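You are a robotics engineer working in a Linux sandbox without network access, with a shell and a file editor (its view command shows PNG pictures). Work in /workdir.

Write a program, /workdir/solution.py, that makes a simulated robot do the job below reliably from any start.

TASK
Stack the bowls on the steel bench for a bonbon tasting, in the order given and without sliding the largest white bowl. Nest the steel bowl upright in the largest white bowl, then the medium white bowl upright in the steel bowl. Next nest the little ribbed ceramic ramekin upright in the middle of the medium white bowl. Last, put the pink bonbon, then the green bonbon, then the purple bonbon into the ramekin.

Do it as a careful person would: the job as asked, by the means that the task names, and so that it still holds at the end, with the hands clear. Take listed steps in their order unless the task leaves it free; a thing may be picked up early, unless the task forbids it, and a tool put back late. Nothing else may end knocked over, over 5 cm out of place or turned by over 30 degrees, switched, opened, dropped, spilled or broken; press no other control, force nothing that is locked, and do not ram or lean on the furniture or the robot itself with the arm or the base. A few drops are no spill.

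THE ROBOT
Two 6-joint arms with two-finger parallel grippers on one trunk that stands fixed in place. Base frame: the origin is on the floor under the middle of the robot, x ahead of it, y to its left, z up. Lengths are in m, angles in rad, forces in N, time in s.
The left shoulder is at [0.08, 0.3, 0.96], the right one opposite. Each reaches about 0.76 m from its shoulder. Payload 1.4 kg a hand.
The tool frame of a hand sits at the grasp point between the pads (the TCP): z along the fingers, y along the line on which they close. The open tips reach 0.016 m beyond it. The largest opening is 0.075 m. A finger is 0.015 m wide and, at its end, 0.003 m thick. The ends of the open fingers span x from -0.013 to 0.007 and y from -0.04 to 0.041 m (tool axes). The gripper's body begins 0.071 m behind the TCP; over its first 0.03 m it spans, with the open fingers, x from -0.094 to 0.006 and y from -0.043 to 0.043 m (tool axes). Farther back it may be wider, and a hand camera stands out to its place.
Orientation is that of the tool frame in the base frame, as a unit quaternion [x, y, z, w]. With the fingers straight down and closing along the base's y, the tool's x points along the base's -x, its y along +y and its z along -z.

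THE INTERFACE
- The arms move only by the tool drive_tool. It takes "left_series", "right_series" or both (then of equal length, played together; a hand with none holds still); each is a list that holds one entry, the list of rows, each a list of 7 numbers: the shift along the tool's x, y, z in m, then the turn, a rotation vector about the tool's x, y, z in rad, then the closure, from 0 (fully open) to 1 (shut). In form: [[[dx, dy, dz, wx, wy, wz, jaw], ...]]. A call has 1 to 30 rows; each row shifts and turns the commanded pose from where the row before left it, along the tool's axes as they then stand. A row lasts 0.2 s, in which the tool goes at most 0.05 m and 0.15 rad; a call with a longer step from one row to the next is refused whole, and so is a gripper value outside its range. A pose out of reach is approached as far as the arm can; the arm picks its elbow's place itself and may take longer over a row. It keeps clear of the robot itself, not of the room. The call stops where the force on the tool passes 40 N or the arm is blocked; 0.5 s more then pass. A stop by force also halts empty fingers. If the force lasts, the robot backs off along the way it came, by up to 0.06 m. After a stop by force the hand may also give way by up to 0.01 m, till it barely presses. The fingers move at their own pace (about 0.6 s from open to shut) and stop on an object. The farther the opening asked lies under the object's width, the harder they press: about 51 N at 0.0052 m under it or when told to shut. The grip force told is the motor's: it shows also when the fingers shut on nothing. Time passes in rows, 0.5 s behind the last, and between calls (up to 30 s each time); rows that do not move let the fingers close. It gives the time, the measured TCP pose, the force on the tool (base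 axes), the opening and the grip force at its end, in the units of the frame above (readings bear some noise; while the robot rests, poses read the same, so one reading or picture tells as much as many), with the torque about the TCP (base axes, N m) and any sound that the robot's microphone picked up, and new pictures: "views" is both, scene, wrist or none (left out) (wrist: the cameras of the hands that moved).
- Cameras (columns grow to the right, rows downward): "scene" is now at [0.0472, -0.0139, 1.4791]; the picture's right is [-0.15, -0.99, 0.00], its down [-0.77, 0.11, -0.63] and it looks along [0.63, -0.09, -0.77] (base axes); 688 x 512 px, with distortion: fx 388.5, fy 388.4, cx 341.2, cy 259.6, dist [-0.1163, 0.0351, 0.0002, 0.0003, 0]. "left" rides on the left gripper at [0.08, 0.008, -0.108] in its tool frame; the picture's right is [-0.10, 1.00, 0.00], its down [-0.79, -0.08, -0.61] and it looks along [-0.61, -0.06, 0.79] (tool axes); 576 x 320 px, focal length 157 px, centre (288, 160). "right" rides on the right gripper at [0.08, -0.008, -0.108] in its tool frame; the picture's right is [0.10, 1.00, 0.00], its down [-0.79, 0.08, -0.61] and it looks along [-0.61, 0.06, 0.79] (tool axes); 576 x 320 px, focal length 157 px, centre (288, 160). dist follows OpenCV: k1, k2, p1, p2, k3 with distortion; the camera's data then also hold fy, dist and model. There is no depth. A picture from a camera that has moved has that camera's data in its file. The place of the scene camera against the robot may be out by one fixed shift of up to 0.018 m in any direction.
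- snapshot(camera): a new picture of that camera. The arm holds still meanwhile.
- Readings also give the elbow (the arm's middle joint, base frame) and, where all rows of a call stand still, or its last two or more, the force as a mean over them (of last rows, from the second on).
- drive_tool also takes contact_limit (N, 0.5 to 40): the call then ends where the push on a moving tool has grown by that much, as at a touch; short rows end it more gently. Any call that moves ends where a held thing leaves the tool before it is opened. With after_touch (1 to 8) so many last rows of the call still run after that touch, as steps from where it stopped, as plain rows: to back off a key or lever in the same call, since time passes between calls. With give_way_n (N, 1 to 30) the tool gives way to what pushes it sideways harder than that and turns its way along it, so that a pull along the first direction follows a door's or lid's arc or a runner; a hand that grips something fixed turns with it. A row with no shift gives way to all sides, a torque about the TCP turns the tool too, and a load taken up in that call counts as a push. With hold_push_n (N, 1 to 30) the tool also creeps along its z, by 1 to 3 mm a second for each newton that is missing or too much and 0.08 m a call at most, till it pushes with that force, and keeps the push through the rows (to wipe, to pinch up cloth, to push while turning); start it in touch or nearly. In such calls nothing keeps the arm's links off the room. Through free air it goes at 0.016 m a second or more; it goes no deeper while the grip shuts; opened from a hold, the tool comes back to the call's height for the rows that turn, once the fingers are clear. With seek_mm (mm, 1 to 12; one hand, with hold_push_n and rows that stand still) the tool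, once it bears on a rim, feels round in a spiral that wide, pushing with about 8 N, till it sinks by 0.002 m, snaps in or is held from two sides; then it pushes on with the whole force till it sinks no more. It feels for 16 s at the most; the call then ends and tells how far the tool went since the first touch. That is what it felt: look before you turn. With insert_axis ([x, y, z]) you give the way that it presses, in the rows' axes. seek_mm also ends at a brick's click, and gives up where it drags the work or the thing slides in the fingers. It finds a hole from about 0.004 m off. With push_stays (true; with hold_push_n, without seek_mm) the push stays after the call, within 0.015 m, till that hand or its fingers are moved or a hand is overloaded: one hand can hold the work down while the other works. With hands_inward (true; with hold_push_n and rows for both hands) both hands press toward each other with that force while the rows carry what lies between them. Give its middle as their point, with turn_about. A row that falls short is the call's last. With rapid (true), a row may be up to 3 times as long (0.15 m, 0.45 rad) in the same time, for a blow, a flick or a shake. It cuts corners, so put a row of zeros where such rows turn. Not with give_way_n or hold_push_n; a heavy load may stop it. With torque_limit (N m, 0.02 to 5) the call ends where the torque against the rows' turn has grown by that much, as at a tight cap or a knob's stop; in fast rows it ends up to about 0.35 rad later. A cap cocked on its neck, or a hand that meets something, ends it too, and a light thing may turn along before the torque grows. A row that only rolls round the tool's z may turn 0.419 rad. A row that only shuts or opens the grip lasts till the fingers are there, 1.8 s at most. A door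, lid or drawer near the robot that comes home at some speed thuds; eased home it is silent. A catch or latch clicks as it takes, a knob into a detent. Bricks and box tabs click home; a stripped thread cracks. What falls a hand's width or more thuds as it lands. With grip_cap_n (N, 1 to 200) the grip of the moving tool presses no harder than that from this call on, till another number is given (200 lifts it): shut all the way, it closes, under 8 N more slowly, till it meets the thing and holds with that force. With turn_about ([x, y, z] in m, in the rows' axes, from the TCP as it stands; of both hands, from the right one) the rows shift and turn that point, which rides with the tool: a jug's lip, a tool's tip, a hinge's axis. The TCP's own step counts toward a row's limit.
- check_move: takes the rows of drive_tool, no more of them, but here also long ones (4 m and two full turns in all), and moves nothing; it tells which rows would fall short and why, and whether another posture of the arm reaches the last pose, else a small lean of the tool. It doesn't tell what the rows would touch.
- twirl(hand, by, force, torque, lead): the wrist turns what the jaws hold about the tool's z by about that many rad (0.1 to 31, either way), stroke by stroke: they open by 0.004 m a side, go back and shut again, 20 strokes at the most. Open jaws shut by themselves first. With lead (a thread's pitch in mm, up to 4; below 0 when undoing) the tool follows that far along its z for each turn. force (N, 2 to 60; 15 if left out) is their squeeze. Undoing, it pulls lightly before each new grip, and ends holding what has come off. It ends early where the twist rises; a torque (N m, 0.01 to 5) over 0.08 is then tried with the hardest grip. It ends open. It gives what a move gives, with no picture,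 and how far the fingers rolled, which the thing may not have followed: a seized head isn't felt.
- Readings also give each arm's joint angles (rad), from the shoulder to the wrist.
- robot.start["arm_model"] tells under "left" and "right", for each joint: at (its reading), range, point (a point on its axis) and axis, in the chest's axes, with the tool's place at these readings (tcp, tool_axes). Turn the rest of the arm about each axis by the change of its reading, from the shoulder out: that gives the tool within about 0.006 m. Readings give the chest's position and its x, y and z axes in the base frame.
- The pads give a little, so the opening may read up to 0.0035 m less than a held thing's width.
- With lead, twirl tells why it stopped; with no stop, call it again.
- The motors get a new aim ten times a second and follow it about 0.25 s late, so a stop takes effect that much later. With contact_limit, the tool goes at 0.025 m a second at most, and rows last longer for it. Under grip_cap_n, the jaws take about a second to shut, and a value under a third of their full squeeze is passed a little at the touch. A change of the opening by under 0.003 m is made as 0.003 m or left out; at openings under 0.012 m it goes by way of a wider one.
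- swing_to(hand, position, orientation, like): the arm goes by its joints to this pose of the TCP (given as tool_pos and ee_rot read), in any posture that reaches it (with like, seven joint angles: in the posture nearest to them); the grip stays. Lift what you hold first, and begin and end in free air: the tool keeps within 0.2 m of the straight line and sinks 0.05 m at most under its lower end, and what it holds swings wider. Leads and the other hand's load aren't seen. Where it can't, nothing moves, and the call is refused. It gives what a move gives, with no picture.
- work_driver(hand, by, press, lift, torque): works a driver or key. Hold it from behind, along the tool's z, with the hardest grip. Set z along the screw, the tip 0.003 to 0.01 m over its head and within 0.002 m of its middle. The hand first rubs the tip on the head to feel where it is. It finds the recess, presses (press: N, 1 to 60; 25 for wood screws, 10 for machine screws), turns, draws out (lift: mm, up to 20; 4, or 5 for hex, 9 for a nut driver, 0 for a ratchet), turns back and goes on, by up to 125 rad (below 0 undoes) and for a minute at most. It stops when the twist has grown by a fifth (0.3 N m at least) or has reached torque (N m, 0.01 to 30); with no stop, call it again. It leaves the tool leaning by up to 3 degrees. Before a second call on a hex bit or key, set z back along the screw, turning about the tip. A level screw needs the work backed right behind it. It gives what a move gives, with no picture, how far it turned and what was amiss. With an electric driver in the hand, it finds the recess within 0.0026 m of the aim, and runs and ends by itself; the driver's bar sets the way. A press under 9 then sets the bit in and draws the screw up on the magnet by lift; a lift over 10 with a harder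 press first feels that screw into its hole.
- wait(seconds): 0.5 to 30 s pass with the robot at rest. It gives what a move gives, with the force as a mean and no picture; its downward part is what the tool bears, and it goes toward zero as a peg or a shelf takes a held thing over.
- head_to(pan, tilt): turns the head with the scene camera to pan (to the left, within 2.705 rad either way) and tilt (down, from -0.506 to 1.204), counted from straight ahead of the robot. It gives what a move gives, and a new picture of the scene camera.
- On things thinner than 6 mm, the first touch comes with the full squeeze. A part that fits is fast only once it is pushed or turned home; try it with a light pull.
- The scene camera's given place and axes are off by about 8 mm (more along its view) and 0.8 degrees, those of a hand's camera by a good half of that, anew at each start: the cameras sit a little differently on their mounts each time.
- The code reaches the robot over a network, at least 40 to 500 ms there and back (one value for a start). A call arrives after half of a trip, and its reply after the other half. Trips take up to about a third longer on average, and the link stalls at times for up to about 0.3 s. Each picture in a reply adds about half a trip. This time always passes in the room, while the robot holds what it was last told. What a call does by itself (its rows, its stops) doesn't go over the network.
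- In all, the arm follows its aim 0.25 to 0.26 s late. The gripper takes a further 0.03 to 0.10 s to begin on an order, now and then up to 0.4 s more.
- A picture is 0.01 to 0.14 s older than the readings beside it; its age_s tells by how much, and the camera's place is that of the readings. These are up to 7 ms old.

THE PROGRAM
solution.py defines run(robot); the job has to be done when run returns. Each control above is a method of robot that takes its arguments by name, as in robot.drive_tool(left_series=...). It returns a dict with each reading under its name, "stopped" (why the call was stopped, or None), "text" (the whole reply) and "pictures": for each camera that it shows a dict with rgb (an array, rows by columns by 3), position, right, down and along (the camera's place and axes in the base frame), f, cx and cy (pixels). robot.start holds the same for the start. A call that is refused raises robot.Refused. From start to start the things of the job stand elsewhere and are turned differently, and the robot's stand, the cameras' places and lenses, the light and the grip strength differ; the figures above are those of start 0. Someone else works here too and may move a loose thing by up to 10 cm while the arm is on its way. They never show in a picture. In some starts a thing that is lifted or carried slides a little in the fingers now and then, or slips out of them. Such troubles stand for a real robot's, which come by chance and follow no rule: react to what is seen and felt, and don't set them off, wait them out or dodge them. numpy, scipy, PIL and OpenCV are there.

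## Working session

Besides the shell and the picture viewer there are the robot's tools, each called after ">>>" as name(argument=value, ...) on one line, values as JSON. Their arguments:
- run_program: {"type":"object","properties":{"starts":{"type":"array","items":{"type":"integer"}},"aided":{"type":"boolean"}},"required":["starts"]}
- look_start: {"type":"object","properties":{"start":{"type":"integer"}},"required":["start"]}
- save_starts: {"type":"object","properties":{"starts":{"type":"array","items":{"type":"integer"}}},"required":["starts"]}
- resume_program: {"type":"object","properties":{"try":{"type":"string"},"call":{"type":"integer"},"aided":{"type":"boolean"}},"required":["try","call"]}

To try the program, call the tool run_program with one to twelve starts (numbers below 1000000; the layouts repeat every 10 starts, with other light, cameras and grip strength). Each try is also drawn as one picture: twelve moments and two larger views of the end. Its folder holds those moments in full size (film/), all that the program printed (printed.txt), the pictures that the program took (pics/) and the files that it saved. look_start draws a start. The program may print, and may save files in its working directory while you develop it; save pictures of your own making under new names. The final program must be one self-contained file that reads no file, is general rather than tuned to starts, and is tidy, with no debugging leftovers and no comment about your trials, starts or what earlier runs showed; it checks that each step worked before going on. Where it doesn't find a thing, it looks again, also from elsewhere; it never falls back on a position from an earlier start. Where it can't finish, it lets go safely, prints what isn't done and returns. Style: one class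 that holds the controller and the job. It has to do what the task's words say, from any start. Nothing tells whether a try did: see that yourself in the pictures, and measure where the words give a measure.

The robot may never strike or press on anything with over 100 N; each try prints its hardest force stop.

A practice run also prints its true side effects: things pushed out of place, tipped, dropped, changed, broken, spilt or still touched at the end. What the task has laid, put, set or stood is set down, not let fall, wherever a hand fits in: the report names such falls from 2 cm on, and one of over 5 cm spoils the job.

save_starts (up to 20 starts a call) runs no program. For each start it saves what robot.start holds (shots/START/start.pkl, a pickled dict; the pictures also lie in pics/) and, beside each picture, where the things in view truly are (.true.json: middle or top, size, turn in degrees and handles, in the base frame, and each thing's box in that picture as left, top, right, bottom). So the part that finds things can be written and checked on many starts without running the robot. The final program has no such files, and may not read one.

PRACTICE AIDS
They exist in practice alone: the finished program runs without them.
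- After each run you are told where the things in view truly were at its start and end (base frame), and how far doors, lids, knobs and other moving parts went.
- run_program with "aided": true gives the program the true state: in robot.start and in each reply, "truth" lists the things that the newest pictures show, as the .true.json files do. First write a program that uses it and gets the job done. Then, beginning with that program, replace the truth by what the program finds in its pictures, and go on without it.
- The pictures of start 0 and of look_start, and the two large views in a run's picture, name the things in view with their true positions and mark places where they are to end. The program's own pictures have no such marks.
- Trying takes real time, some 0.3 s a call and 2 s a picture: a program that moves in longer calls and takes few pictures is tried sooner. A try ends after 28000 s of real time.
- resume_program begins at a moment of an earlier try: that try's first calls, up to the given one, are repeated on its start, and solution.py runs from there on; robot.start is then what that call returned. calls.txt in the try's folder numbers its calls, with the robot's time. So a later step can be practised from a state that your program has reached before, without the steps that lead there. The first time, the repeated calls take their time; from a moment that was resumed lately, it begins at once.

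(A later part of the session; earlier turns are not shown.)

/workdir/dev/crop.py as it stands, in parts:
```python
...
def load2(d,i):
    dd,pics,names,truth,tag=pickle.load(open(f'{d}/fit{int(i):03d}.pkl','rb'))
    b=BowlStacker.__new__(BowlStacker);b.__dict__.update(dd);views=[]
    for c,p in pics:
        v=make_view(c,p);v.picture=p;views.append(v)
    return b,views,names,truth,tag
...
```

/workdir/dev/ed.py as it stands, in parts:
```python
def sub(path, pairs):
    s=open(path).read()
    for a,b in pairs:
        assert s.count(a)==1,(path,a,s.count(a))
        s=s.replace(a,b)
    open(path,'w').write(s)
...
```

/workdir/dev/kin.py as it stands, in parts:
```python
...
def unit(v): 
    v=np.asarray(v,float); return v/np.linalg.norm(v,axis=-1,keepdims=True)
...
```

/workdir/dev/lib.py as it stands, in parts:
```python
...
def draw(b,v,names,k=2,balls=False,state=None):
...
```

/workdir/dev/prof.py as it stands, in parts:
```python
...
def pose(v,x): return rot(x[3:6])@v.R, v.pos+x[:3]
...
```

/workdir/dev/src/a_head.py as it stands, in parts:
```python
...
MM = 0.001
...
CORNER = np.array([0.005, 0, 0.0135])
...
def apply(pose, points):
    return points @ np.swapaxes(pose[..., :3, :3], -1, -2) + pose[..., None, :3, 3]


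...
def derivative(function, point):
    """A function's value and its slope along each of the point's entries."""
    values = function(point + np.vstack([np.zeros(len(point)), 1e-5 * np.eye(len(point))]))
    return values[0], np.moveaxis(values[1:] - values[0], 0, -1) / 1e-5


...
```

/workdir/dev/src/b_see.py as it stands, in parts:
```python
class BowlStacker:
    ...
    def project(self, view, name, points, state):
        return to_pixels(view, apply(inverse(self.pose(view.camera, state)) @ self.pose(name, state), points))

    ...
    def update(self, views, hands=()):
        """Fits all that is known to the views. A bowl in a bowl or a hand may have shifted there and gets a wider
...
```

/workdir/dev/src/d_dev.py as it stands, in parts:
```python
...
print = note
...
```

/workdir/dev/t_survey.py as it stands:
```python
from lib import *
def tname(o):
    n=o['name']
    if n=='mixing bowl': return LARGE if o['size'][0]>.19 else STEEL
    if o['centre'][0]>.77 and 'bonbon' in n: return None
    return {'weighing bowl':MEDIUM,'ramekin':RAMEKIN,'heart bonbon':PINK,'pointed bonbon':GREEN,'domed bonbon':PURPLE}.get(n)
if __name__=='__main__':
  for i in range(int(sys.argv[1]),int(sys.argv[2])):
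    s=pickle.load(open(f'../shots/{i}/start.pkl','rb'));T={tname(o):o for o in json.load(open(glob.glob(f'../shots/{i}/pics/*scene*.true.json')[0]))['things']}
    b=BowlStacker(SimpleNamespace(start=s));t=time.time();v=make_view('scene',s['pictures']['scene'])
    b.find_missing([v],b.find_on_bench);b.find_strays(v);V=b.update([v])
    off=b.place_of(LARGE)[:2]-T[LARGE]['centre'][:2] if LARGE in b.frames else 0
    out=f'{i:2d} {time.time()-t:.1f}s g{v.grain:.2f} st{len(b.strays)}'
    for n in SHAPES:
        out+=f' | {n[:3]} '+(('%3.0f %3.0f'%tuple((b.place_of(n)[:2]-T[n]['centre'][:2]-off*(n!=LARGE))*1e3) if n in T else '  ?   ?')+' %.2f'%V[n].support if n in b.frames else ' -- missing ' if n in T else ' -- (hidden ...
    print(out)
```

```bash
cd /workdir/dev; cat src/d_dev.py; cat grips.py; cat summ.py; cat crop3.py; cat look.py; cat ed.py
```

```text
# ---- development logging ----
import pickle, time, traceback
np.set_printoptions(precision=1, suppress=True, linewidth=220, floatmode='fixed')
_make_view = make_view
_print = print
def note(*a):
    with open('dev.txt', 'a') as f: _print(*a, file=f)
print = note
def make_view(camera, picture):
    v = _make_view(camera, picture); v.picture = picture; return v
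def tname(o):
    n = o['name']
    if n == 'mixing bowl': return LARGE if max(o['size']) > .19 else STEEL
    if o['centre'][0] > .78 and 'bonbon' in n: return None
    return {'weighing bowl': MEDIUM, 'ramekin': RAMEKIN, 'heart bonbon': PINK, 'pointed bonbon': GREEN, 'domed bonbon': PURPLE}.get(n)
class Proxy:
    def __init__(s, robot):
        s.r = robot; s.start = robot.start; s.Refused = robot.Refused; s.log = []; s.truth = {}; s.last = robot.start
    def __getattr__(s, name):
        def call(**kw):
            r = getattr(s.r, name)(**kw)
            s.log.append((name, kw, {k: v for k, v in r.items() if k != 'pictures'}))
            if 'time' in r and 'left_tool_pos' in r: s.last = r
            if r.get('truth'): s.truth.update({tname(o): o for o in r['truth']})
            if r.get('stopped') or any('sound' in k or 'heard' in k for k in r): print('   !!', len(s.log), name, r.get('stopped'), {k: v for k, v in r.items() if 'sound' in k or 'heard' in k})
            return r
        return call
class Dev(BowlStacker):
    nfit = 0; tag = ''
    def say(s, *a): note(f'[{len(s.robot.log):3d} {s.robot.last["time"]:5.0f}s]', *a)
    def marks(s, pairs, state):
        r = super().marks(pairs, state); s.sups = getattr(s, 'sups', []) + [{(m.name, m.view.camera): m.support for m in r}]; return r
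    def peer(s, hand, pose, find):
        s.say('PEER', find.__name__[5:], hand); return super().peer(hand, pose, find)
    def go_on(s):
        s.say('GO ON'); return super().go_on()
    def update(s, views, hands=()):
        d = {k: v for k, v in s.__dict__.items() if k != 'robot'}; names = s.known() + list(hands)
        pickle.dump((d, [(v.camera, v.picture) for v in views], names, s.robot.truth, s.tag), open(f'fit{s.nfit:03d}.pkl', 'wb'))
        s.sups = []; r = super().update(views, hands)
        out = ''
        for n in names:
            a = [next((f'{u[n, v.camera] * 100:.0f}' + ('' if u is s.sups[-1] else 'x') for u in s.sups[::-1] if (n, v.camera) in u), '-') for v in views]
            if set(a) != {'-'}: out += f' {n[:3]} ' + '/'.join(a) + (' GONE' if n in r and r[n].gone else '')
        T = s.robot.truth
        if LARGE in T and LARGE in s.frames:
            mid = lambda n: apply(s.pose(n), Z[None] * SHAPES[n].height / 2)[0]
            off = mid(LARGE) - T[LARGE]['centre']
            if s.tag in T and s.tag in s.frames:
                out += f' | {s.tag[:3]} err {(mid(s.tag) - T[s.tag]["centre"] - off) * 1e3} tilt {np.degrees(np.arccos(min(s.pose(s.tag)[2, 2], 1))):.0f}/{T[s.tag].get("tilt")} rel {(np.array(T[s.tag]["centre"]) - T[LARGE]["centre"]) * 1e3} lar {np.array(T[LARGE]["centre"][:2]) * 1e3}'
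        s.say(f'  fit{s.nfit}' + out); s.nfit += 1
        return r
    def follow(s, hand, poses, pace, corrections):
        n = len(s.robot.log); super().follow(hand, poses, pace, corrections)
        want = s.leaned(hand, poses[-1]); got = s.pose(hand)
        s.say(f'    move {hand[0]} to {want[:3, 3] * 1e3} miss {(got[:3, 3] - want[:3, 3]) * 1e3} {np.degrees(np.linalg.norm(difference(want, got)[0])):.1f}deg lean {np.degrees(np.linalg.norm(difference(want, poses[-1])[0])):.0f} calls {len(s.robot.log) - n} bias {(s.arms[hand].bias * 1e3).round().astype(int)}')
    def set_jaws(s, hand, opening, force=200):
        p = s.place_of(hand); super().set_jaws(hand, opening, force); s.say(f'    jaws {hand[0]} {opening * 1e3:.1f} -> {s.arms[hand].opening * 1e3:.1f} F {s.robot.last[hand + "_gripper_force"]} moved {(s.place_of(hand) - p) * 1e3}')
    def ease(s, hand, bias):
        p = s.place_of(hand); super().ease(hand, bias); s.say(f'    ease, moved {(s.place_of(hand) - p) * 1e3}')
    def close_in(s, hand, name, grip):
        super().close_in(hand, name, grip); a = unit(grip[:3, 2] * [1, 1, 0]); m = s.place_of(hand) - (s.pose(name) @ grip)[:3, 3]
        s.say(f'    CLOSED IN along {m @ a * 1e3:.1f} side {m @ np.cross(Z, a) * 1e3:.1f} up {m[2] * 1e3:.1f}')
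    def let_go(s, hand, opening):
        p = s.place_of(hand); super().let_go(hand, opening); s.say(f'    let go, moved {(s.place_of(hand) - p) * 1e3}')
    def take(s, hand, name, grip, gape):
        s.tag = name; s.say('TAKE', hand, name, 'pitch %.0f' % np.degrees(np.arccos(-grip[2, 2])), 'gape', gape); return super().take(hand, name, grip, gape)
    def lay(s, hand, target):
        s.tag = s.held(hand); s.say('LAY', hand, s.tag, target if isinstance(target, str) else target * 1e3); return super().lay(hand, target)
    def rate_lays(s, hand, name, target, grips):
        r = super().rate_lays(hand, name, target, grips)
        if len(grips) == 1: s.say(f'  release cost {r[0][0]:.1f} at {r[1][0][:3, 3] * 1e3} tilt {np.degrees(np.arccos(min(r[1][0][2, 2], 1))):.0f}')
        return r
def run(robot):
    p = Proxy(robot); b = Dev(p); t0 = time.time()
    try: b.work()
    except Exception: print(traceback.format_exc()); _print(traceback.format_exc()[-400:])
    print('real', round(time.time() - t0), 'cpu', round(time.process_time()), 'robot', round(p.last['time']))
    pickle.dump(p.log, open('log.pkl', 'wb'))
from t_survey import *
import re
# grips.py RUN: each bonbon grip: model offset, true move of the bonbon
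for d in sorted(glob.glob(f'/workdir/runs/{int(sys.argv[1]):03d}_start*'),key=lambda d:int(d.split('start')[1])):
    s=d.split('start')[1];L=pickle.load(open(d+'/log.pkl','rb'));cur=None
    for l in open(d+'/dev.txt'):
        if m:=re.search(r'fit(\d+)',l): fit=int(m[1])
        if m:=re.search(r'TAKE (\S+) (\S+ bonbon) pitch (\d+)',l): cur=m.groups();nd=0
        elif 'TAKE' in l: cur=None
        if cur and 'ease' in l: nd+=1
        if cur and (m:=re.search(r'along (\S+) side (\S+) up (\S+)',l)): off=m.groups();f=fit;n=nd
        if cur and (m:=re.search(r'^\[ *(\d+).*jaws . (12.0|20.0) -> (\S+) F (\S+) moved (.*)',l)):
            i=int(m[1]);h,name,p=cur
            tr=lambda rng:next((o for j in rng for o in L[j][2].get('truth',[]) if tname(o)==name),None)
            a,b=tr(range(i-1,0,-1)),tr(range(i,len(L)))
            R=Rotation.from_quat(L[i-1][2][h+'_ee_rot']).as_matrix();ah=unit(R[:,2]*[1,1,0])
            mv=(np.array(b['centre'])-a['centre'])*1e3 if b else ZERO
            dd=np.array(m[5].strip('[] \n').split(),float)
            print(f"s{s} f{f} {name[:3]} {h[0]}{p} n{n} al {off[0]:>4} sd {off[1]:>4} up {off[2]:>4} d {dd@ah:4.1f} {dd[2]:4.1f} o{m[3]} F{m[4]:4} mv {mv@ah:3.0f} {mv@np.cross(Z,ah):3.0f} {mv[2]:3.0f} yaw {(a['yaw']-np.degrees(np.arctan2(ah[1],ah[0])))%360:3.0f} t{a['tilt']}")
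import sys,re,glob
# summ.py RUN [starts]: the course of each try in short
for d in sorted(glob.glob(f'/workdir/runs/{int(sys.argv[1]):03d}_start*'),key=lambda d:int(d.split('start')[1])):
    s=d.split('start')[1]
    if sys.argv[2:] and s not in sys.argv[2:]: continue
    out=f'S{s}:';lar=None;last='';fit=0
    for l in open(d+'/dev.txt'):
        l=l.rstrip();m=re.search(r'fit(\d+)',l)
        if m: fit=int(m[1])
        m=re.search(r'lar \[ *(\S+) +(\S+?) *\]',l)
        if m:
            p=(float(m[1]),float(m[2]))
            if lar and abs(p[0]-lar[0])+abs(p[1]-lar[1])>2.5: out+=f' LAR{p[0]-lar[0]:+.0f}{p[1]-lar[1]:+.0f}@f{fit}';lar=p
            lar=lar or p
        if m:=re.search(r'TAKE (.)\S+ (...).* pitch (\d+) gape (\S+)',l): out+=f' | f{fit+1} {m[2]}.{m[1]}{m[3]}'+('n' if m[4] in('0.038','0.018') else '')
        elif m:=re.search(r'jaws . (0.0|12.0|20.0) -> (\S+) F (\S+)',l): out+=f' o{m[2]}'+(f'/{m[3]}' if m[1]!='0.0' else '')
        elif m:=re.search(r'LAY .* \[',l): out+=' >bench'
        elif m:=re.search(r'release cost \S+ at \[.* (\S+) *\] tilt (\d+)',l): last=f' h{float(m[1]):.0f}t{m[2]}'
        elif 'let go, moved' in l: out+=last;last=''
        elif 'PEER' in l: out+=' PEER'+l.split('PEER')[1][:9].replace(' ','')
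        elif '!!' in l:
            if 'swing' not in l: out+=' !!'+l.split()[1]+(' SLIP' if 'left the tool' in l else ' '+l[-60:])
        elif not l.startswith('[') and 'left the tool' not in l: out+=' {'+l[:70].replace('Not seen where expected','unseen').replace(' bonbon','').replace('hand ','')+'}'
    print(out)
from crop import *
# crop3.py RUN:FIT... hand view round the fingertips after the fit; FITs ending in p: without fit
rows=[]
for a in sys.argv[1:]:
    d,i=a.split(':');d=glob.glob(f'/workdir/runs/*{d}')[0]
    b,views,names,truth,tag=load2(d,i.rstrip('pn'));v=views[-1];h=v.camera.split()[0]
    if 'p' not in i: b.update(views)
    k=4
    im=draw(b,v,[] if 'n' in i else [n for n in names if n in b.frames and n==tag]+[h],k)
    c=b.project(v,h,np.array([[0,0,0.0]]),b.state)[0]*k
    if 'n' not in i:
      for s in (1,-1):
        p=b.project(v,h,(CORNER+s*Y*b.arms[h].opening/2)[None],b.state)[0];cv2.circle(im,tuple(np.rint((p+.5)*k-.5).astype(int).tolist()),3,(255,0,0),1)
    im=cv2.copyMakeBorder(im,400,400,400,400,0);x,y=(np.clip(c,0,v.size*k)+400).astype(int)
    im=im[y-130:y+130,x-200:x+200]
    im=(255*(im/255)**.6).astype(np.uint8)[::-1,::-1].copy();cv2.putText(im,a,(3,14),0,.5,(255,255,255),1)
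    rows.append(im)
rows+=[rows[0]*0]*(-len(rows)%4)
cv2.imwrite('/tmp/a.png',np.vstack([np.hstack(rows[i:i+4]) for i in range(0,len(rows),4)]))
from crop import *
# look.py RUN:FIT[n] ... scene crop + hand view, as the program had them (n: no marks)
rows=[]
for a in sys.argv[1:]:
    d,i=a.split(':');d=glob.glob(f'/workdir/runs/*{d}')[0]
    b,views,names,truth,tag=load2(d,i.rstrip('npb'))
    if 'p' not in i and 'n' not in i: b.update(views)
    im=pair(b,views,[] if 'n' in i else [n for n in names if n in b.frames],'b' in i)
    im=(255*(im/255)**.7).astype(np.uint8);cv2.putText(im,a,(3,24),0,.8,(0,255,255),2);rows.append(cv2.resize(im,None,fx=.7,fy=.7,interpolation=cv2.INTER_AREA))
cv2.imwrite('/tmp/a.png',np.vstack(rows))
def sub(path, pairs):
    s=open(path).read()
    for a,b in pairs:
        assert s.count(a)==1,(path,a,s.count(a))
        s=s.replace(a,b)
    open(path,'w').write(s)
def cut(path,a,b,new):
    s=open(path).read();i=s.index(a);j=s.index(b,i) if b else len(s);open(path,'w').write(s[:i]+new+s[j:])
A,B,C,D=('/workdir/dev/src/'+n for n in('a_head.py','b_see.py','c_act.py','d_dev.py'))
```

```bash
cd /workdir/dev; python - <<'E'
from ed import *
sub('grips.py',[("s=d.split('start')[1];L=","s=d.split('start')[1]\n    if not os.path.exists(d+'/log.pkl'): continue\n    L="),("import re","import re,os")])
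E
python grips.py 13; python summ.py 13; ls ../runs/013_start5 | head -80; du -sh ../runs/013*
```

```text
s0 f30 pin r48 n1 al  0.0 sd -0.1 up  0.3 d  0.2 -0.1 o26.4 F5.7  mv  -1   1  13 yaw 126 t0
s0 f38 gre l28 n1 al -1.2 sd -0.0 up  3.0 d -0.2 -0.0 o25.7 F6.5  mv  -1  -1  17 yaw 272 t0
s0 f46 pur r48 n1 al  1.0 sd -0.7 up -1.7 d  0.7  0.8 o25.4 F4.4  mv   0   0  16 yaw 181 t0
s2 f30 pin r44 n1 al  1.1 sd -1.1 up  1.8 d  0.1  0.2 o26.0 F5.8  mv   0   0  17 yaw 221 t0
s2 f38 gre l24 n1 al  0.1 sd  1.5 up  0.7 d  0.6  1.3 o24.3 F3.8  mv   5   1  22 yaw 228 t0
s3 f33 pin r40 n1 al  0.7 sd -1.0 up  2.7 d  0.6  0.5 o27.3 F7.5  mv   0   0  13 yaw 121 t0
s3 f41 gre l32 n1 al -1.5 sd -0.6 up  0.2 d  2.1  5.4 o20.4 F3.2  mv   0   0   0 yaw  53 t0
s3 f46 gre l28 n1 al  0.3 sd -0.1 up  2.1 d  1.6  0.2 o20.7 F0.1  mv   0   0   0 yaw   1 t0
s3 f51 gre l28 n1 al  0.7 sd -0.3 up  3.4 d -0.1  0.5 o21.3 F7.9  mv   0   0   0 yaw   1 t0
s3 f56 gre l28 n1 al -1.0 sd  0.2 up  4.6 d  0.4  0.4 o24.6 F13.9 mv   0   0  21 yaw   1 t0
s4 f40 pin r44 n1 al -1.2 sd  0.6 up  1.3 d  0.0  0.0 o27.8 F5.7  mv  -1   2  15 yaw 343 t0
s4 f51 gre r48 n1 al  1.1 sd -0.6 up  1.0 d -0.4  1.8 o24.4 F5.2  mv  -1   1  11 yaw  90 t0
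s4 f59 pur r48 n1 al  0.6 sd  0.4 up -0.6 d  1.3  0.1 o22.9 F7.2  mv   0   0  17 yaw 182 t0
s5 f31 pin r44 n1 al  0.4 sd -0.8 up  3.4 d  0.2  0.0 o26.9 F7.8  mv  -1   1  16 yaw 118 t0
s5 f39 gre l44 n1 al -1.1 sd  1.3 up -3.0 d  0.1 -0.0 o21.3 F0.0  mv   0   0   0 yaw  49 t0
s5 f44 gre l44 n1 al -1.5 sd  1.0 up -1.6 d  0.1 -0.5 o26.5 F5.7  mv  -1  -2  15 yaw  56 t1
s5 f54 pur r48 n3 al  1.2 sd  0.3 up -1.1 d -1.0  0.2 o26.4 F7.1  mv   0   0  13 yaw 215 t1
s6 f31 pin r48 n2 al -0.0 sd -0.3 up  4.7 d  0.2 -0.1 o26.8 F1.0  mv  -0   1   1 yaw 298 t0
s6 f37 pin r48 n2 al  0.6 sd  0.8 up  4.6 d  0.3 -0.2 o26.8 F6.0  mv  -1   2  10 yaw 295 t0
s6 f45 gre l32 n1 al  0.6 sd  1.3 up -0.2 d  0.9  0.3 o26.2 F6.8  mv   1  -0  18 yaw 251 t0
s6 f58 pur l36 n3 al  3.5 sd  0.0 up  0.4 d  2.1  3.7 o22.6 F4.5  mv   1   0   2 yaw 240 t0
s6 f63 pur l36 n1 al  2.2 sd  1.0 up -0.7 d  0.6 -0.2 o26.4 F5.4  mv   0   0  18 yaw 236 t1
s8 f31 pin r44 n1 al -0.2 sd  1.0 up  1.8 d  0.4  0.4 o25.0 F0.7  mv   0   0   0 yaw 206 t0
s8 f36 pin r48 n1 al -0.5 sd  0.3 up  2.3 d  0.1  0.0 o23.4 F5.5  mv  -0   1  15 yaw 191 t0
s8 f44 gre l28 n1 al -1.3 sd -0.0 up -0.5 d  0.5  0.2 o26.4 F11.5 mv  -1  -1  18 yaw  27 t0
s8 f52 gre r48 n1 al -0.1 sd -2.1 up  0.4 d  0.1  0.1 o25.0 F6.0  mv   0   0  14 yaw 297 t0
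s8 f61 pur l28 n2 al  1.9 sd  0.1 up -2.4 d  2.5  5.2 o19.8 F2.6  mv   2   0   1 yaw 257 t0
s8 f66 pur l28 n1 al  1.6 sd -1.2 up -1.2 d  1.3  1.8 o23.6 F14.0 mv  -1  -0  18 yaw 252 t0
s8 f80 pur r48 n1 al -1.4 sd  0.2 up  1.0 d  0.5 -0.2 o20.4 F6.4  mv   0   0   0 yaw 177 t0
s8 f85 pur r48 n1 al -1.4 sd -1.2 up  2.1 d  1.3  0.8 o21.4 F0.1  mv   0   0   0 yaw 172 t0
s8 f90 pur r48 n1 al -1.2 sd -0.6 up  0.8 d  0.2  0.3 o20.4 F7.6  mv   0   0   0 yaw 176 t1
s8 f95 pur r48 n1 al -0.0 sd  1.4 up  0.9 d  0.1  0.1 o20.4 F4.9  mv   0   0   0 yaw 177 t1
s9 f38 pin r48 n1 al  1.2 sd -2.1 up  0.5 d  0.0  0.0 o26.1 F6.9  mv   0   0  15 yaw 129 t0
s9 f46 gre l32 n1 al -0.6 sd  0.0 up  4.1 d  1.4  0.6 o20.6 F0.1  mv   0   0   0 yaw 273 t0
s9 f52 gre l32 n2 al -0.2 sd -0.5 up  4.1 d  0.3  0.4 o21.7 F0.1  mv   0   0   0 yaw 271 t0
s9 f57 gre l32 n1 al -0.5 sd -0.0 up  2.5 d  0.5  0.8 o23.2 F5.6  mv  -1  -0   0 yaw 268 t0
s9 f62 gre l32 n1 al  0.4 sd  0.3 up  2.9 d  0.3  0.1 o24.1 F7.3  mv  -2  -0   0 yaw 266 t0
s9 f70 gre l40 n1 al  0.9 sd  0.6 up  1.1 d -0.3  0.7 o20.6 F0.1  mv   0   0   0 yaw 250 t0
s9 f75 gre l36 n1 al  0.2 sd  0.4 up  0.9 d -0.0 -0.1 o26.4 F6.1  mv   1   0  19 yaw 250 t1
s9 f83 gre r36 n1 al -1.8 sd -0.0 up -1.2 d  0.2  0.3 o26.6 F6.8  mv  -1   0  14 yaw 150 t0
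s9 f91 pur r40 n1 al  2.1 sd -0.8 up -1.8 d  2.0  0.3 o26.2 F7.0  mv   1  -0  19 yaw 159 t0
S0: | f3 ste.r53 o4.3 h2t0 | f12 med.l56 o4.7 h5t0 | f20 ram.l48 o6.2 h5t0 | f28 pin.r48 o26.4/5.7 h5t0 | f36 gre.l28 o25.7/6.5 h5t21 | f44 pur.r48 o25.4/4.4 h19t10 {The purple is not seen where it was expected.} PEERin_bowls {real 1978 cpu 54 robot 506}
S1: | f3 ste.r57 o3.5 h5t0 | f13 med.l64 o4.4 h8t3 | f22 ram.l60 o6.2 h19t10 | f30 pin.r44 o26.5/6.9 h24t21 | f38 gre.l28 {The green is not seen where it was expected.} | f41 gre.l28 o26.5/4.9 >bench h0t0 | f49 gre.r48 o25.3/6.0 h31t14 | f57 pur.l36 o21.4/6.4 {The left has no good grip on the purple.} PEERin_bowls | f64 pur.l36 o24.4/4.8 >bench h0t0 | f72 pur.r44 o18.4/0.0 {The right has no good grip on the purple.} PEERin_bowls | f79 pur.r44 o19.1/1.0 {The right has no good grip on the purple.} PEERin_bowls | f86 pur.r44 o19.3/0.4 {The right has no good grip on the purple.} PEERin_bowls | f93 pur.r44 o21.4/0.2 {The right has no good grip on the purple.} PEERin_bowls | f101 pur.r44 o18.4/0.3 {The right has no good grip on the purple.} PEERin_bowls | f108 pur.r44 o18.6/0.5 {The right has no good grip on the purple.} PEERin_bowls {Not done: the purple is not in the ramekin.} {real 2979 cpu 81 robot 965}
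S2: | f3 ste.r53 o4.7 h4t0 LAR-3+0@f10 | f12 med.l60 o4.9 h4t0 | f20 ram.l60 o6.6 h10t0 | f28 pin.r44 o26.0/5.8 h7t7 | f36 gre.l24 o24.3/3.8 !!191 SLIP h18t35 {No grip reaches the green.} {No grip reaches the green.} {No grip reaches the green.} {No grip reaches the green.} {No grip reaches the green.} {No grip reaches the green.} {No grip reaches the green.} {Not done: the green is not in the ramekin.} {Not done: the purple is not in the ramekin.} {real 1166 cpu 52 robot 301}
S3: | f3 ste.r53 o3.6 h3t0 | f13 med.l64 o3.3 h2t0 | f21 ram.l52 o6.3 h7t0 | f31 pin.r40 o27.3/7.5 h3t7 | f39 gre.l32 o20.4/3.2 {The left has no good grip on the green.} | f44 gre.l28 o20.7/0.1 {The left has no good grip on the green.} | f49 gre.l28 o21.3/7.9 {The left has no good grip on the green.} | f54 gre.l28 o24.6/13.9 !!262 SLIP h12t28 {No grip reaches the green.} {No grip reaches the green.} {No grip reaches the green.} {No grip reaches the green.} {Not done: the green is not in the ramekin.} {Not done: the purple is not in the ramekin.} {real 1391 cpu 67 robot 376}
S4: | f3 ste.r57 o2.6 h4t0 | f12 med.l64 o2.6 h14t6 | f20 ram.l60 o6.3 >bench h0t0 | f28 ram.r60 o5.9 {The right arm stopped: right out of reach, approached as far as t} h8t0 PEERin_bowls | f38 pin.r44 o27.8/5.7 h7t7 | f46 gre.r40 {The green is not seen where it was expected.} | f49 gre.r48 o24.4/5.2 h17t14 | f57 pur.r48 o22.9/7.2 !!293 SLIP h16t10 {No grip reaches the purple.} {No grip reaches the purple.} {No grip reaches the purple.} {No grip reaches the purple.} {No grip reaches the purple.} {No grip reaches the purple.} {No grip reaches the purple.} {Not done: the purple is not in the ramekin.} {real 1492 cpu 68 robot 386}
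S5: | f3 ste.r57 o2.6 h5t0 LAR-3+0@f10 | f12 med.l64 o2.6 h0t0 | f21 ram.l60 o6.6 h16t3 | f29 pin.r44 o26.9/7.8 h10t7 | f37 gre.l44 o21.3/0.0 {The left has no good grip on the green.} | f42 gre.l44 o26.5/5.7 h24t21 | f50 pur.r48 o26.4/7.1 h25t0 {The purple is not seen where it was expected.} PEERin_bowls {real 1692 cpu 57 robot 427}
S6: | f3 ste.r57 o4.8 h4t0 LAR-3-1@f10 | f12 med.l64 o5.0 h2t0 | f20 ram.l52 o5.2 h6t0 | f28 pin.r48 o26.8/1.0 {The right has no good grip on the pink.} | f34 pin.r48 o26.8/6.0 h12t7 | f43 gre.l32 o26.2/6.8 h23t28 | f51 pur.r48 {The purple is not seen where it was expected.} | f54 pur.l36 o22.6/4.5 {The left has no good grip on the purple.} | f61 pur.l36 o26.4/5.4 h25t14 {The purple is not seen where it was expected.} PEERin_bowls {real 1821 cpu 65 robot 518}
S7: | f3 ste.r61 o3.5 h6t0 | f12 med.l64 o2.4 h3t0 {No grip reaches the ramekin.} | f23 ram.l60 o6.6 h18t6 | f31 pin.r48 o27.6/3.7 h18t14 | f39 gre.l48 o22.0/7.3 {The left has no good grip on the green.} | f44 gre.l48 o22.0/6.9 {The left has no good grip on the green.} | f49 gre.l40 o19.2/0.1 {The left has no good grip on the green.} | f54 gre.l40 o21.3/8.8 {The left has no good grip on the green.} | f59 gre.l40 o21.0/9.0 {The left has no good grip on the green.} | f64 gre.l40 o26.2/4.9 h29t28 {The green is not seen where it was expected.} PEERin_bowls | f75 pur.r48 o20.6/0.0 {The right has no good grip on the purple.} PEERin_bowls | f84 pur.r48 o18.9/0.7 {The right has no good grip on the purple.} PEERin_bowls | f92 pur.r48 o21.0/0.1 {The right has no good grip on the purple.} PEERin_bowls | f101 pur.r44 o26.2/3.8 h27t14 {The purple is not seen where it was expected.} PEERin_bowls {real 2517 cpu 74 robot 795}
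S8: | f3 ste.r57 o4.2 h3t0 LAR-2-1@f10 | f12 med.l64 o3.2 h3t0 | f20 ram.l60 o6.2 h11t0 | f29 pin.r44 o25.0/0.7 {The right has no good grip on the pink.} | f34 pin.r48 o23.4/5.5 h13t7 | f42 gre.l28 o26.4/11.5 >bench h2t7 | f50 gre.r48 o25.0/6.0 h17t7 | f58 pur.l28 o19.8/2.6 {The left has no good grip on the purple.} | f64 pur.l28 o23.6/14.0 >bench h0t0 | f72 pur.r48 !!383 SLIP | f78 pur.r48 o20.4/6.4 {The right has no good grip on the purple.} | f83 pur.r48 o21.4/0.1 {The right has no good grip on the purple.} | f88 pur.r48 o20.4/7.6 {The right has no good grip on the purple.} | f93 pur.r48 o20.4/4.9 {The right has no good grip on the purple.} | f98 pur.r48 !!495 SLIP {Not done: the purple is not in the ramekin.} {real 3061 cpu 81 robot 913}
S9: | f3 ste.r50 o3.4 h0t0 | f11 med.r64 o3.4 h4t0 | f20 ram.l60 o6.5 >bench h0t0 | f28 ram.r48 o6.5 h6t0 | f36 pin.r48 o26.1/6.9 h4t0 | f44 gre.l32 o20.6/0.1 {The left has no good grip on the green.} | f49 gre.l32 o21.7/0.1 {The left has no good grip on the green.} | f55 gre.l32 o23.2/5.6 !!269 SLIP | f60 gre.l32 o24.1/7.3 !!293 SLIP | f65 gre.l32 {The green is not seen where it was expected.} | f68 gre.l40 o20.6/0.1 {The left has no good grip on the green.} | f73 gre.l36 o26.4/6.1 >bench h0t0 | f81 gre.r36 o26.6/6.8 h18t21 | f89 pur.r40 o26.2/7.0 h17t0 {The purple is not seen where it was expected.} PEERin_bowls {real 2465 cpu 82 robot 682}
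calls.txt
dev.txt
film.png
fit000.pkl
fit001.pkl
fit002.pkl
fit003.pkl
fit004.pkl
fit005.pkl
fit006.pkl
fit008.pkl
fit009.pkl
fit010.pkl
fit011.pkl
fit012.pkl
fit013.pkl
fit014.pkl
fit015.pkl
fit016.pkl
fit017.pkl
fit018.pkl
fit019.pkl
fit020.pkl
fit021.pkl
fit022.pkl
fit023.pkl
fit024.pkl
fit025.pkl
fit026.pkl
fit027.pkl
fit028.pkl
fit029.pkl
fit030.pkl
fit031.pkl
fit032.pkl
fit033.pkl
fit034.pkl
fit035.pkl
fit036.pkl
fit037.pkl
fit038.pkl
fit039.pkl
fit040.pkl
fit041.pkl
fit060.pkl
log.pkl
printed.txt
solution.py
84M	../runs/013_start0
84M	../runs/013_start1
83M	../runs/013_start2
86M	../runs/013_start3
96M	../runs/013_start4
67M	../runs/013_start5
62M	../runs/013_start6
70M	../runs/013_start7
76M	../runs/013_start8
93M	../runs/013_start9
```

```bash
cd /workdir/dev; for s in 1 3 7 8 9; do echo $s $(ls ../runs/013_start$s | grep fit | sed 's/fit0*//;s/.pkl//' | tr '\n' ' '); done; cat crop.py; sed -n 1,40p t_survey.py; ls ../runs/013_start9; ls ../runs/013_start9/pics 2>/dev/null | wc -l
```

```text
1 1 2 3 4 5 6 7 8 9 10 11 12 13 14 15 16 17 18 19 20 21 22 23 24 25 26 27 28 29 30 31 32 33 34 35 36 37 38 39 40 41 51 60 61 75 76 82 83 89 90 97 98 104 105 111 112
3 1 2 3 4 5 6 7 8 9 10 11 12 13 14 15 16 17 18 19 20 21 22 23 24 25 26 27 28 29 30 31 32 33 34 35 36 37 38 39 40 41 42 43 47 48 52 53 58 59 60 61 62 63 64 65 66 67
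7 1 2 3 4 5 6 7 8 9 10 11 12 13 14 15 16 17 18 19 20 21 22 23 24 25 26 27 28 29 30 33 42 43 47 48 52 53 57 58 62 63 72 80 81 88 89 97 98 111
8 1 2 3 4 5 6 7 8 9 10 11 12 13 14 15 16 17 18 19 20 21 22 23 24 25 26 27 28 29 30 31 32 33 34 35 36 62 63 76 77 81 82 86 87 91 92 96 97 101 102
9 1 2 3 4 5 6 7 8 9 10 11 12 13 14 15 16 17 18 19 20 21 22 23 24 25 26 27 28 29 30 31 32 33 34 35 36 37 38 39 40 41 42 43 44 45 46 47 48 49 53 54 58 59 63 64 66 67 71 72 97
from lib import *
# crop.py RUNDIR-substring FIT...  : magnified crops round the stack
def load2(d,i):
    dd,pics,names,truth,tag=pickle.load(open(f'{d}/fit{int(i):03d}.pkl','rb'))
    b=BowlStacker.__new__(BowlStacker);b.__dict__.update(dd);views=[]
    for c,p in pics:
        v=make_view(c,p);v.picture=p;views.append(v)
    return b,views,names,truth,tag
if __name__=='__main__':
  rows=[]
  for a in sys.argv[1:]:
    d,i=a.split(':');d=glob.glob(f'/workdir/runs/*{d}')[0]
    b,views,names,truth,tag=load2(d,i)
    row=[]
    for v in views:
        k=6 if v.camera=='scene' else 3
        im=draw(b,v,[n for n in names if n in b.frames and n in BONBONS],k)
        c=b.project(v,LARGE,np.array([[0,0,.05]]),b.state)[0]*k
        im=cv2.copyMakeBorder(im,400,400,400,400,0);x,y=(np.clip(c,0,v.size*k)+400).astype(int)
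        im=im[y-180:y+180,x-210:x+210]
        row.append(im if v.camera=='scene' else im[::-1,::-1])
    rows+=row
  rows+=[rows[0]*0]*(-len(rows)%4)
  cv2.imwrite('/tmp/a.png',np.vstack([np.hstack(rows[i:i+4]) for i in range(0,len(rows),4)]))
from lib import *
def tname(o):
    n=o['name']
    if n=='mixing bowl': return LARGE if o['size'][0]>.19 else STEEL
    if o['centre'][0]>.77 and 'bonbon' in n: return None
    return {'weighing bowl':MEDIUM,'ramekin':RAMEKIN,'heart bonbon':PINK,'pointed bonbon':GREEN,'domed bonbon':PURPLE}.get(n)
if __name__=='__main__':
  for i in range(int(sys.argv[1]),int(sys.argv[2])):
    s=pickle.load(open(f'../shots/{i}/start.pkl','rb'));T={tname(o):o for o in json.load(open(glob.glob(f'../shots/{i}/pics/*scene*.true.json')[0]))['things']}
    b=BowlStacker(SimpleNamespace(start=s));t=time.time();v=make_view('scene',s['pictures']['scene'])
    b.find_missing([v],b.find_on_bench);b.find_strays(v);V=b.update([v])
    off=b.place_of(LARGE)[:2]-T[LARGE]['centre'][:2] if LARGE in b.frames else 0
    out=f'{i:2d} {time.time()-t:.1f}s g{v.grain:.2f} st{len(b.strays)}'
    for n in SHAPES:
        out+=f' | {n[:3]} '+(('%3.0f %3.0f'%tuple((b.place_of(n)[:2]-T[n]['centre'][:2]-off*(n!=LARGE))*1e3) if n in T else '  ?   ?')+' %.2f'%V[n].support if n in b.frames else ' -- missing ' if n in T else ' -- (hidden)')
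    print(out)
calls.txt
dev.txt
film.png
fit000.pkl
fit001.pkl
fit002.pkl
fit003.pkl
fit004.pkl
fit005.pkl
fit006.pkl
fit007.pkl
fit008.pkl
fit009.pkl
fit010.pkl
fit011.pkl
fit012.pkl
fit013.pkl
fit014.pkl
fit015.pkl
fit016.pkl
fit017.pkl
fit018.pkl
fit019.pkl
fit020.pkl
fit021.pkl
fit022.pkl
fit023.pkl
fit024.pkl
fit025.pkl
fit026.pkl
fit027.pkl
fit028.pkl
fit029.pkl
fit030.pkl
fit031.pkl
fit032.pkl
fit033.pkl
fit034.pkl
fit035.pkl
fit036.pkl
fit037.pkl
fit038.pkl
fit039.pkl
fit040.pkl
fit041.pkl
fit042.pkl
fit043.pkl
fit044.pkl
fit045.pkl
fit046.pkl
fit047.pkl
fit048.pkl
fit049.pkl
fit053.pkl
fit054.pkl
fit058.pkl
fit059.pkl
fit063.pkl
fit064.pkl
fit066.pkl
fit067.pkl
fit071.pkl
fit072.pkl
fit097.pkl
log.pkl
printed.txt
solution.py
0
```

```bash
cd /workdir/dev; python crop3.py 13_start9:41n 13_start9:46n 13_start9:46 13_start9:47n 13_start3:41n 13_start3:41 13_start3:42n 13_start3:43n 13_start9:38n 13_start9:38 13_start0:38n 13_start0:38; grep -n -A22 "fit44" ../runs/013_start9/dev.txt | cut -c1-200
```

```text
168:[207   278s]   fit44 lar 94/86 ste 72/82 med 72/74 ram 83/- pin 100/- gre 100/100 pur 100/- | gre err [-1.2  0.8 -0.2] tilt 0/0 rel [ -6.0 327.0 -31.0] lar [ 640.0 -109.0]
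169-[209   282s]     move l to [629.0 224.9 946.7] miss [-0.5 -0.7  0.5] 0.1deg lean 2 calls 2 bias [  1   5 -12   4   3  -4]
170-[211   282s]   fit45 lar 94/84 ste 81/- med 72/53 ram 83/- pin 100/- gre 100/100 pur 100/- | gre err [-0.8  1.8 -0.3] tilt 0/0 rel [ -6.0 327.0 -31.0] lar [ 640.0 -109.0]
171-[213   285s]     move l to [633.8 225.5 923.1] miss [ 0.6 -0.4 -1.0] 0.1deg lean 0 calls 2 bias [  0   2 -13   7   0  -4]
172-[214   287s]     move l to [633.8 225.5 913.1] miss [ 0.6 -0.3  7.2] 0.7deg lean 0 calls 1 bias [ -1   8 -11   5  -1  -5]
173-[215   288s]     ease, moved [-1.2  0.1  1.2]
174-[217   288s]   fit46 lar 93/87 ste 84/- med 72/- ram 80/- pin 100/- gre 100/100 pur 100/- | gre err [-0.3  1.7 -0.2] tilt 0/0 rel [ -6.0 327.0 -31.0] lar [ 640.0 -109.0]
175-[217   288s]     CLOSED IN along -0.6 side 0.0 up 4.1
176-[218   291s]     jaws l 20.0 -> 20.6 F 0.1 moved [1.4 0.1 0.6]
177-[219   292s]     ease, moved [-0.0  0.0  0.3]
178-[220   294s]     jaws l 46.0 -> 45.4 F 0.1 moved [-0.0  0.0  0.2]
179-[220   294s]     let go, moved [-0.0  0.0  0.5]
180-The left hand has no good grip on the green bonbon.
181-[220   294s] GO ON
182-[221   296s]     move l to [628.7 226.1 961.8] miss [-1.3  0.4 -6.0] 1.0deg lean 2 calls 1 bias [ 1 -6  1 -4  1 -1]
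183-[223   304s]     move l to [ 250.0  550.0 1100.0] miss [-1.3  1.3 -2.3] 0.4deg lean 0 calls 2 bias [ 3 -6 -3 -1  0 -2]
184-[224   304s]   fit47 lar 94 ste 82 med 72 ram 77 pin 100 pur 100
185-[224   304s]   fit48 lar 94 ste 82 med 72 ram 77 pin 100 gre 100 pur 100 | gre err [-3.2 -1.2 -0.2] tilt 0/0 rel [-10.0 327.0 -31.0] lar [ 640.0 -109.0]
186-[224   304s] TAKE left green bonbon pitch 32 gape 0.046
187-[225   307s]     jaws l 46.0 -> 45.4 F 0.0 moved [-0.0  0.1  0.1]
188-[227   315s]     move l to [616.8 225.0 986.2] miss [ 0.3 -2.9  4.1] 0.6deg lean 3 calls 2 bias [ 1 -8  9 -8  3  0]
189-[229   315s]   fit49 lar 94/85 ste 81/- med 70/88 ram 73/- pin 100/- gre 100/100 pur 100/100 | gre err [-0.9 -1.1 -0.2] tilt 0/0 rel [-10.0 327.0 -31.0] lar [ 640.0 -109.0]
190-[231   319s]     move l to [625.3 224.1 946.7] miss [-1.3 -1.3 -0.1] 0.1deg lean 1 calls 2 bias [ 1  1 -3  2  3 -1]
```

View /tmp/a.png

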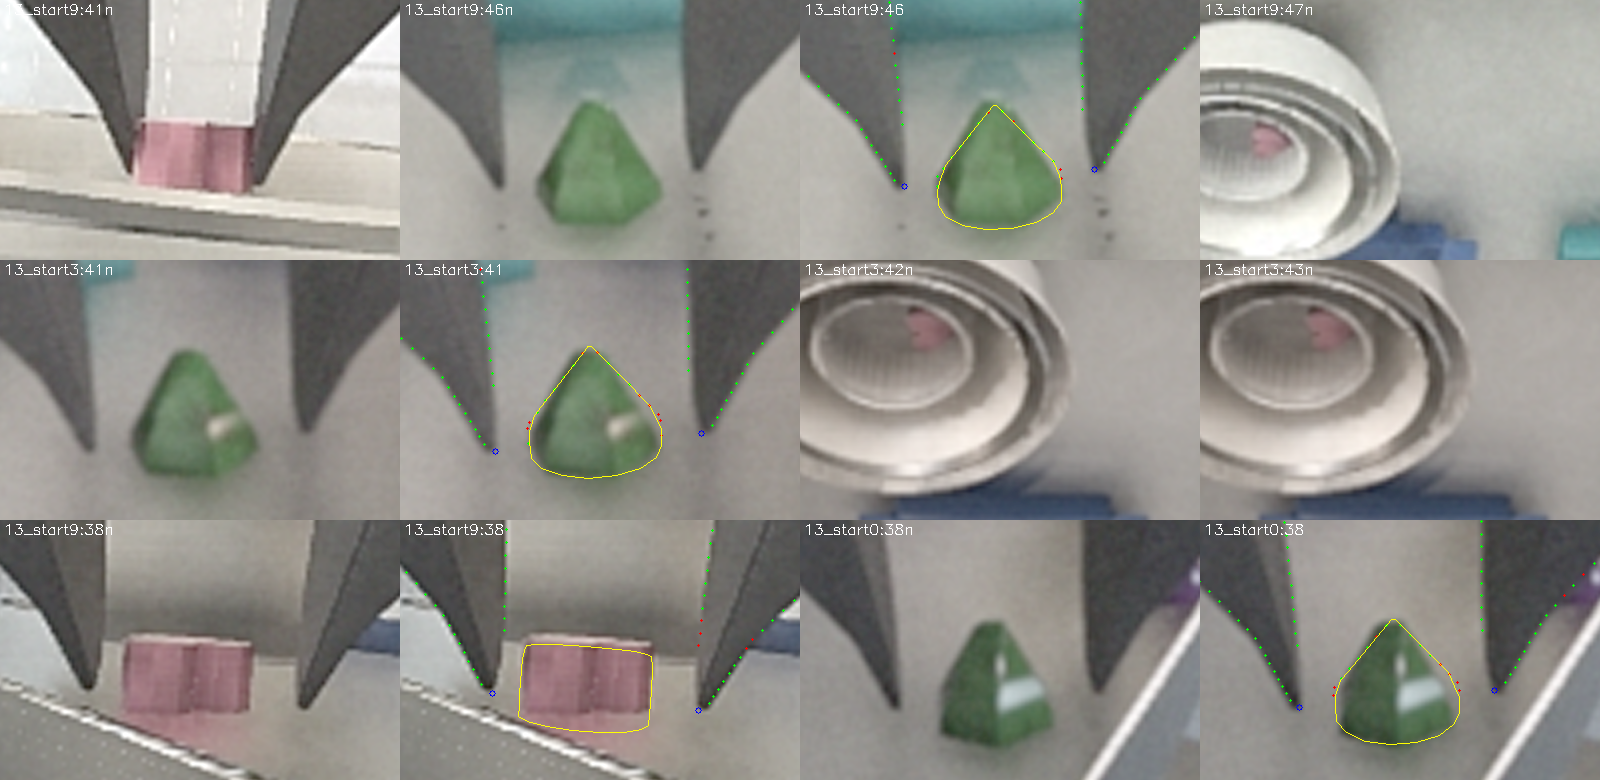

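```bash
cd /workdir/dev; cat lib.py; cat > crop4.py <<'E'
from crop import *
# crop4.py RUN:FIT... scene view round the fingertips after the fit
rows=[]
for a in sys.argv[1:]:
    d,i=a.split(':');d=glob.glob(f'/workdir/runs/*{d}')[0]
    b,views,names,truth,tag=load2(d,i.rstrip('pn'));h=views[-1].camera.split()[0];v=views[0]
    b.update(views)
    f=lambda st:apply(b.pose(h,st),CORNER[None])[...,0,:]-b.pose(tag,st)[...,:3,3]
    val,sl=derivative(f,b.state);ah=unit(b.pose(h)[:3,2]*[1,1,0]);Rr=np.array([ah,np.cross(Z,ah),Z])
    print(a,'rel',(Rr@val*1e3).round(1),'sd',(np.sqrt(np.diag(Rr@sl@b.covariance@sl.T@Rr.T))*1e3).round(1),'roll',np.degrees(b.pose(h)[2,1]).round(1),truth[tag]['size'])
    k=8
    for mark in 0,1:
      im=draw(b,v,[tag] if mark else [],k)
      c=b.project(v,h,np.array([[0,0,0.0]]),b.state)[0]*k
      if mark:
        for s in (1,-1):
          e=np.array([(7,0,-10),(7,0,11.5),(2.5,0,16),(-8,0,16),(-27,0,-10)])*MM+s*Y*b.arms[h].opening/2
          p=b.project(v,h,e,b.state);cv2.polylines(im,[np.rint((p+.5)*k-.5).astype(np.int32)],False,(255,0,0),1)
      im=cv2.copyMakeBorder(im,400,400,400,400,0);x,y=(np.clip(c,0,v.size*k)+400).astype(int)
      im=im[y-150:y+150,x-200:x+200]
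      im=(255*(im/255)**.6).astype(np.uint8).copy();cv2.putText(im,a,(3,14),0,.5,(255,255,255),1)
      rows.append(im)
rows+=[rows[0]*0]*(-len(rows)%4)
cv2.imwrite('/tmp/a.png',np.vstack([np.hstack(rows[i:i+4]) for i in range(0,len(rows),4)]))
E
python crop4.py 13_start9:46 13_start3:41 13_start0:38 13_start9:38 13_start2:38 13_start0:46
```

```text
import os;os.environ['OMP_NUM_THREADS']='1';os.environ['OPENBLAS_NUM_THREADS']='1'
import pickle,json,glob,time,sys
exec(open('/workdir/dev/src/a_head.py').read()+open('/workdir/dev/src/b_see.py').read()+open('/workdir/dev/src/c_act.py').read())
np.set_printoptions(precision=2,suppress=True,linewidth=200)
def rundir(r): return glob.glob(f'/workdir/runs/{int(r):03d}_*')[0]
def load(r,i):
    d,pics,names,truth,tag=pickle.load(open(f'{rundir(r)}/fit{int(i):03d}.pkl','rb'))
    b=BowlStacker.__new__(BowlStacker);b.__dict__.update(d);views=[]
    for c,p in pics:
        v=make_view(c,p);v.picture=p;views.append(v)
    return b,views,names,truth,tag
def draw(b,v,names,k=2,balls=False,state=None):
    state=b.state if state is None else state
    im=cv2.resize(v.picture['rgb'][...,::-1].copy(),None,fx=k,fy=k,interpolation=cv2.INTER_CUBIC)
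    P=lambda p:tuple(np.rint(np.clip((p+.5)*k-.5,-1e4,1e4)).astype(int).tolist())
    if balls:
        B=b.robot_balls(state);L=apply(inverse(b.pose(v.camera,state)),B[:,:3])
        for l,r in zip(L,B[:,3]):
            if l[2]>.05 and r>.012: cv2.circle(im,P(to_pixels(v,l)),int(r/l[2]*v.focal[0]*k),(255,200,0),1)
    for c in b.contours([(v,n) for n in names],state):
        for p,h in zip(c.pixels,edge_distance(v,c.pixels,c.normals)<1.2): cv2.circle(im,P(p),1,(0,255,0) if h else (0,0,255),-1)
    for n in set(names)&set(BONBONS):
        if apply(inverse(b.pose(v.camera,state))@b.pose(n,state),ZERO[None])[0,2]>.03:
            H=cv2.convexHull(b.project(v,n,skin(SHAPES[n]),state).astype(np.float32))[:,0];cv2.polylines(im,[np.array([P(p) for p in H])],True,(0,255,255),1)
    return im
def pair(b,views,names,balls=False,state=None):
    ims=[draw(b,v,names,2,balls and v.camera=='scene',state) for v in views]
    c=to_pixels(views[0],apply(inverse(b.pose('scene')),np.array([[.62,0,.93]])))[0]*2
    y=int(np.clip(c[1]-320,0,ims[0].shape[0]-640));x=int(np.clip(c[0]-450,0,ims[0].shape[1]-900))
    out=[ims[0][y:y+640,x:x+900]]+[i[::-1,::-1][:,126:1026] for i in ims[1:]]
    return np.hstack(out+[out[0]*0]*(2-len(out)))
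13_start9:46 rel [-3.6  0.   7.2] sd [1.8 0.4 0.9] roll -0.1 [0.031, 0.031, 0.024]
13_start3:41 rel [-4.6 -0.6  3.2] sd [2.  0.4 0.8] roll 0.1 [0.031, 0.031, 0.024]
13_start0:38 rel [-4.8  0.1  6. ] sd [2.6 0.5 1.3] roll 0.2 [0.031, 0.031, 0.024]
13_start9:38 rel [ 2.  -2.2  3.6] sd [2.  0.9 1. ] roll -0.2 [0.032, 0.029, 0.015]
13_start2:38 rel [-3.9  1.7  3.7] sd [2.  0.4 1.1] roll 0.4 [0.031, 0.031, 0.024]
13_start0:46 rel [ 1.8 -0.6  1.3] sd [1.6 0.3 0.4] roll 0.3 [0.031, 0.031, 0.019]
```

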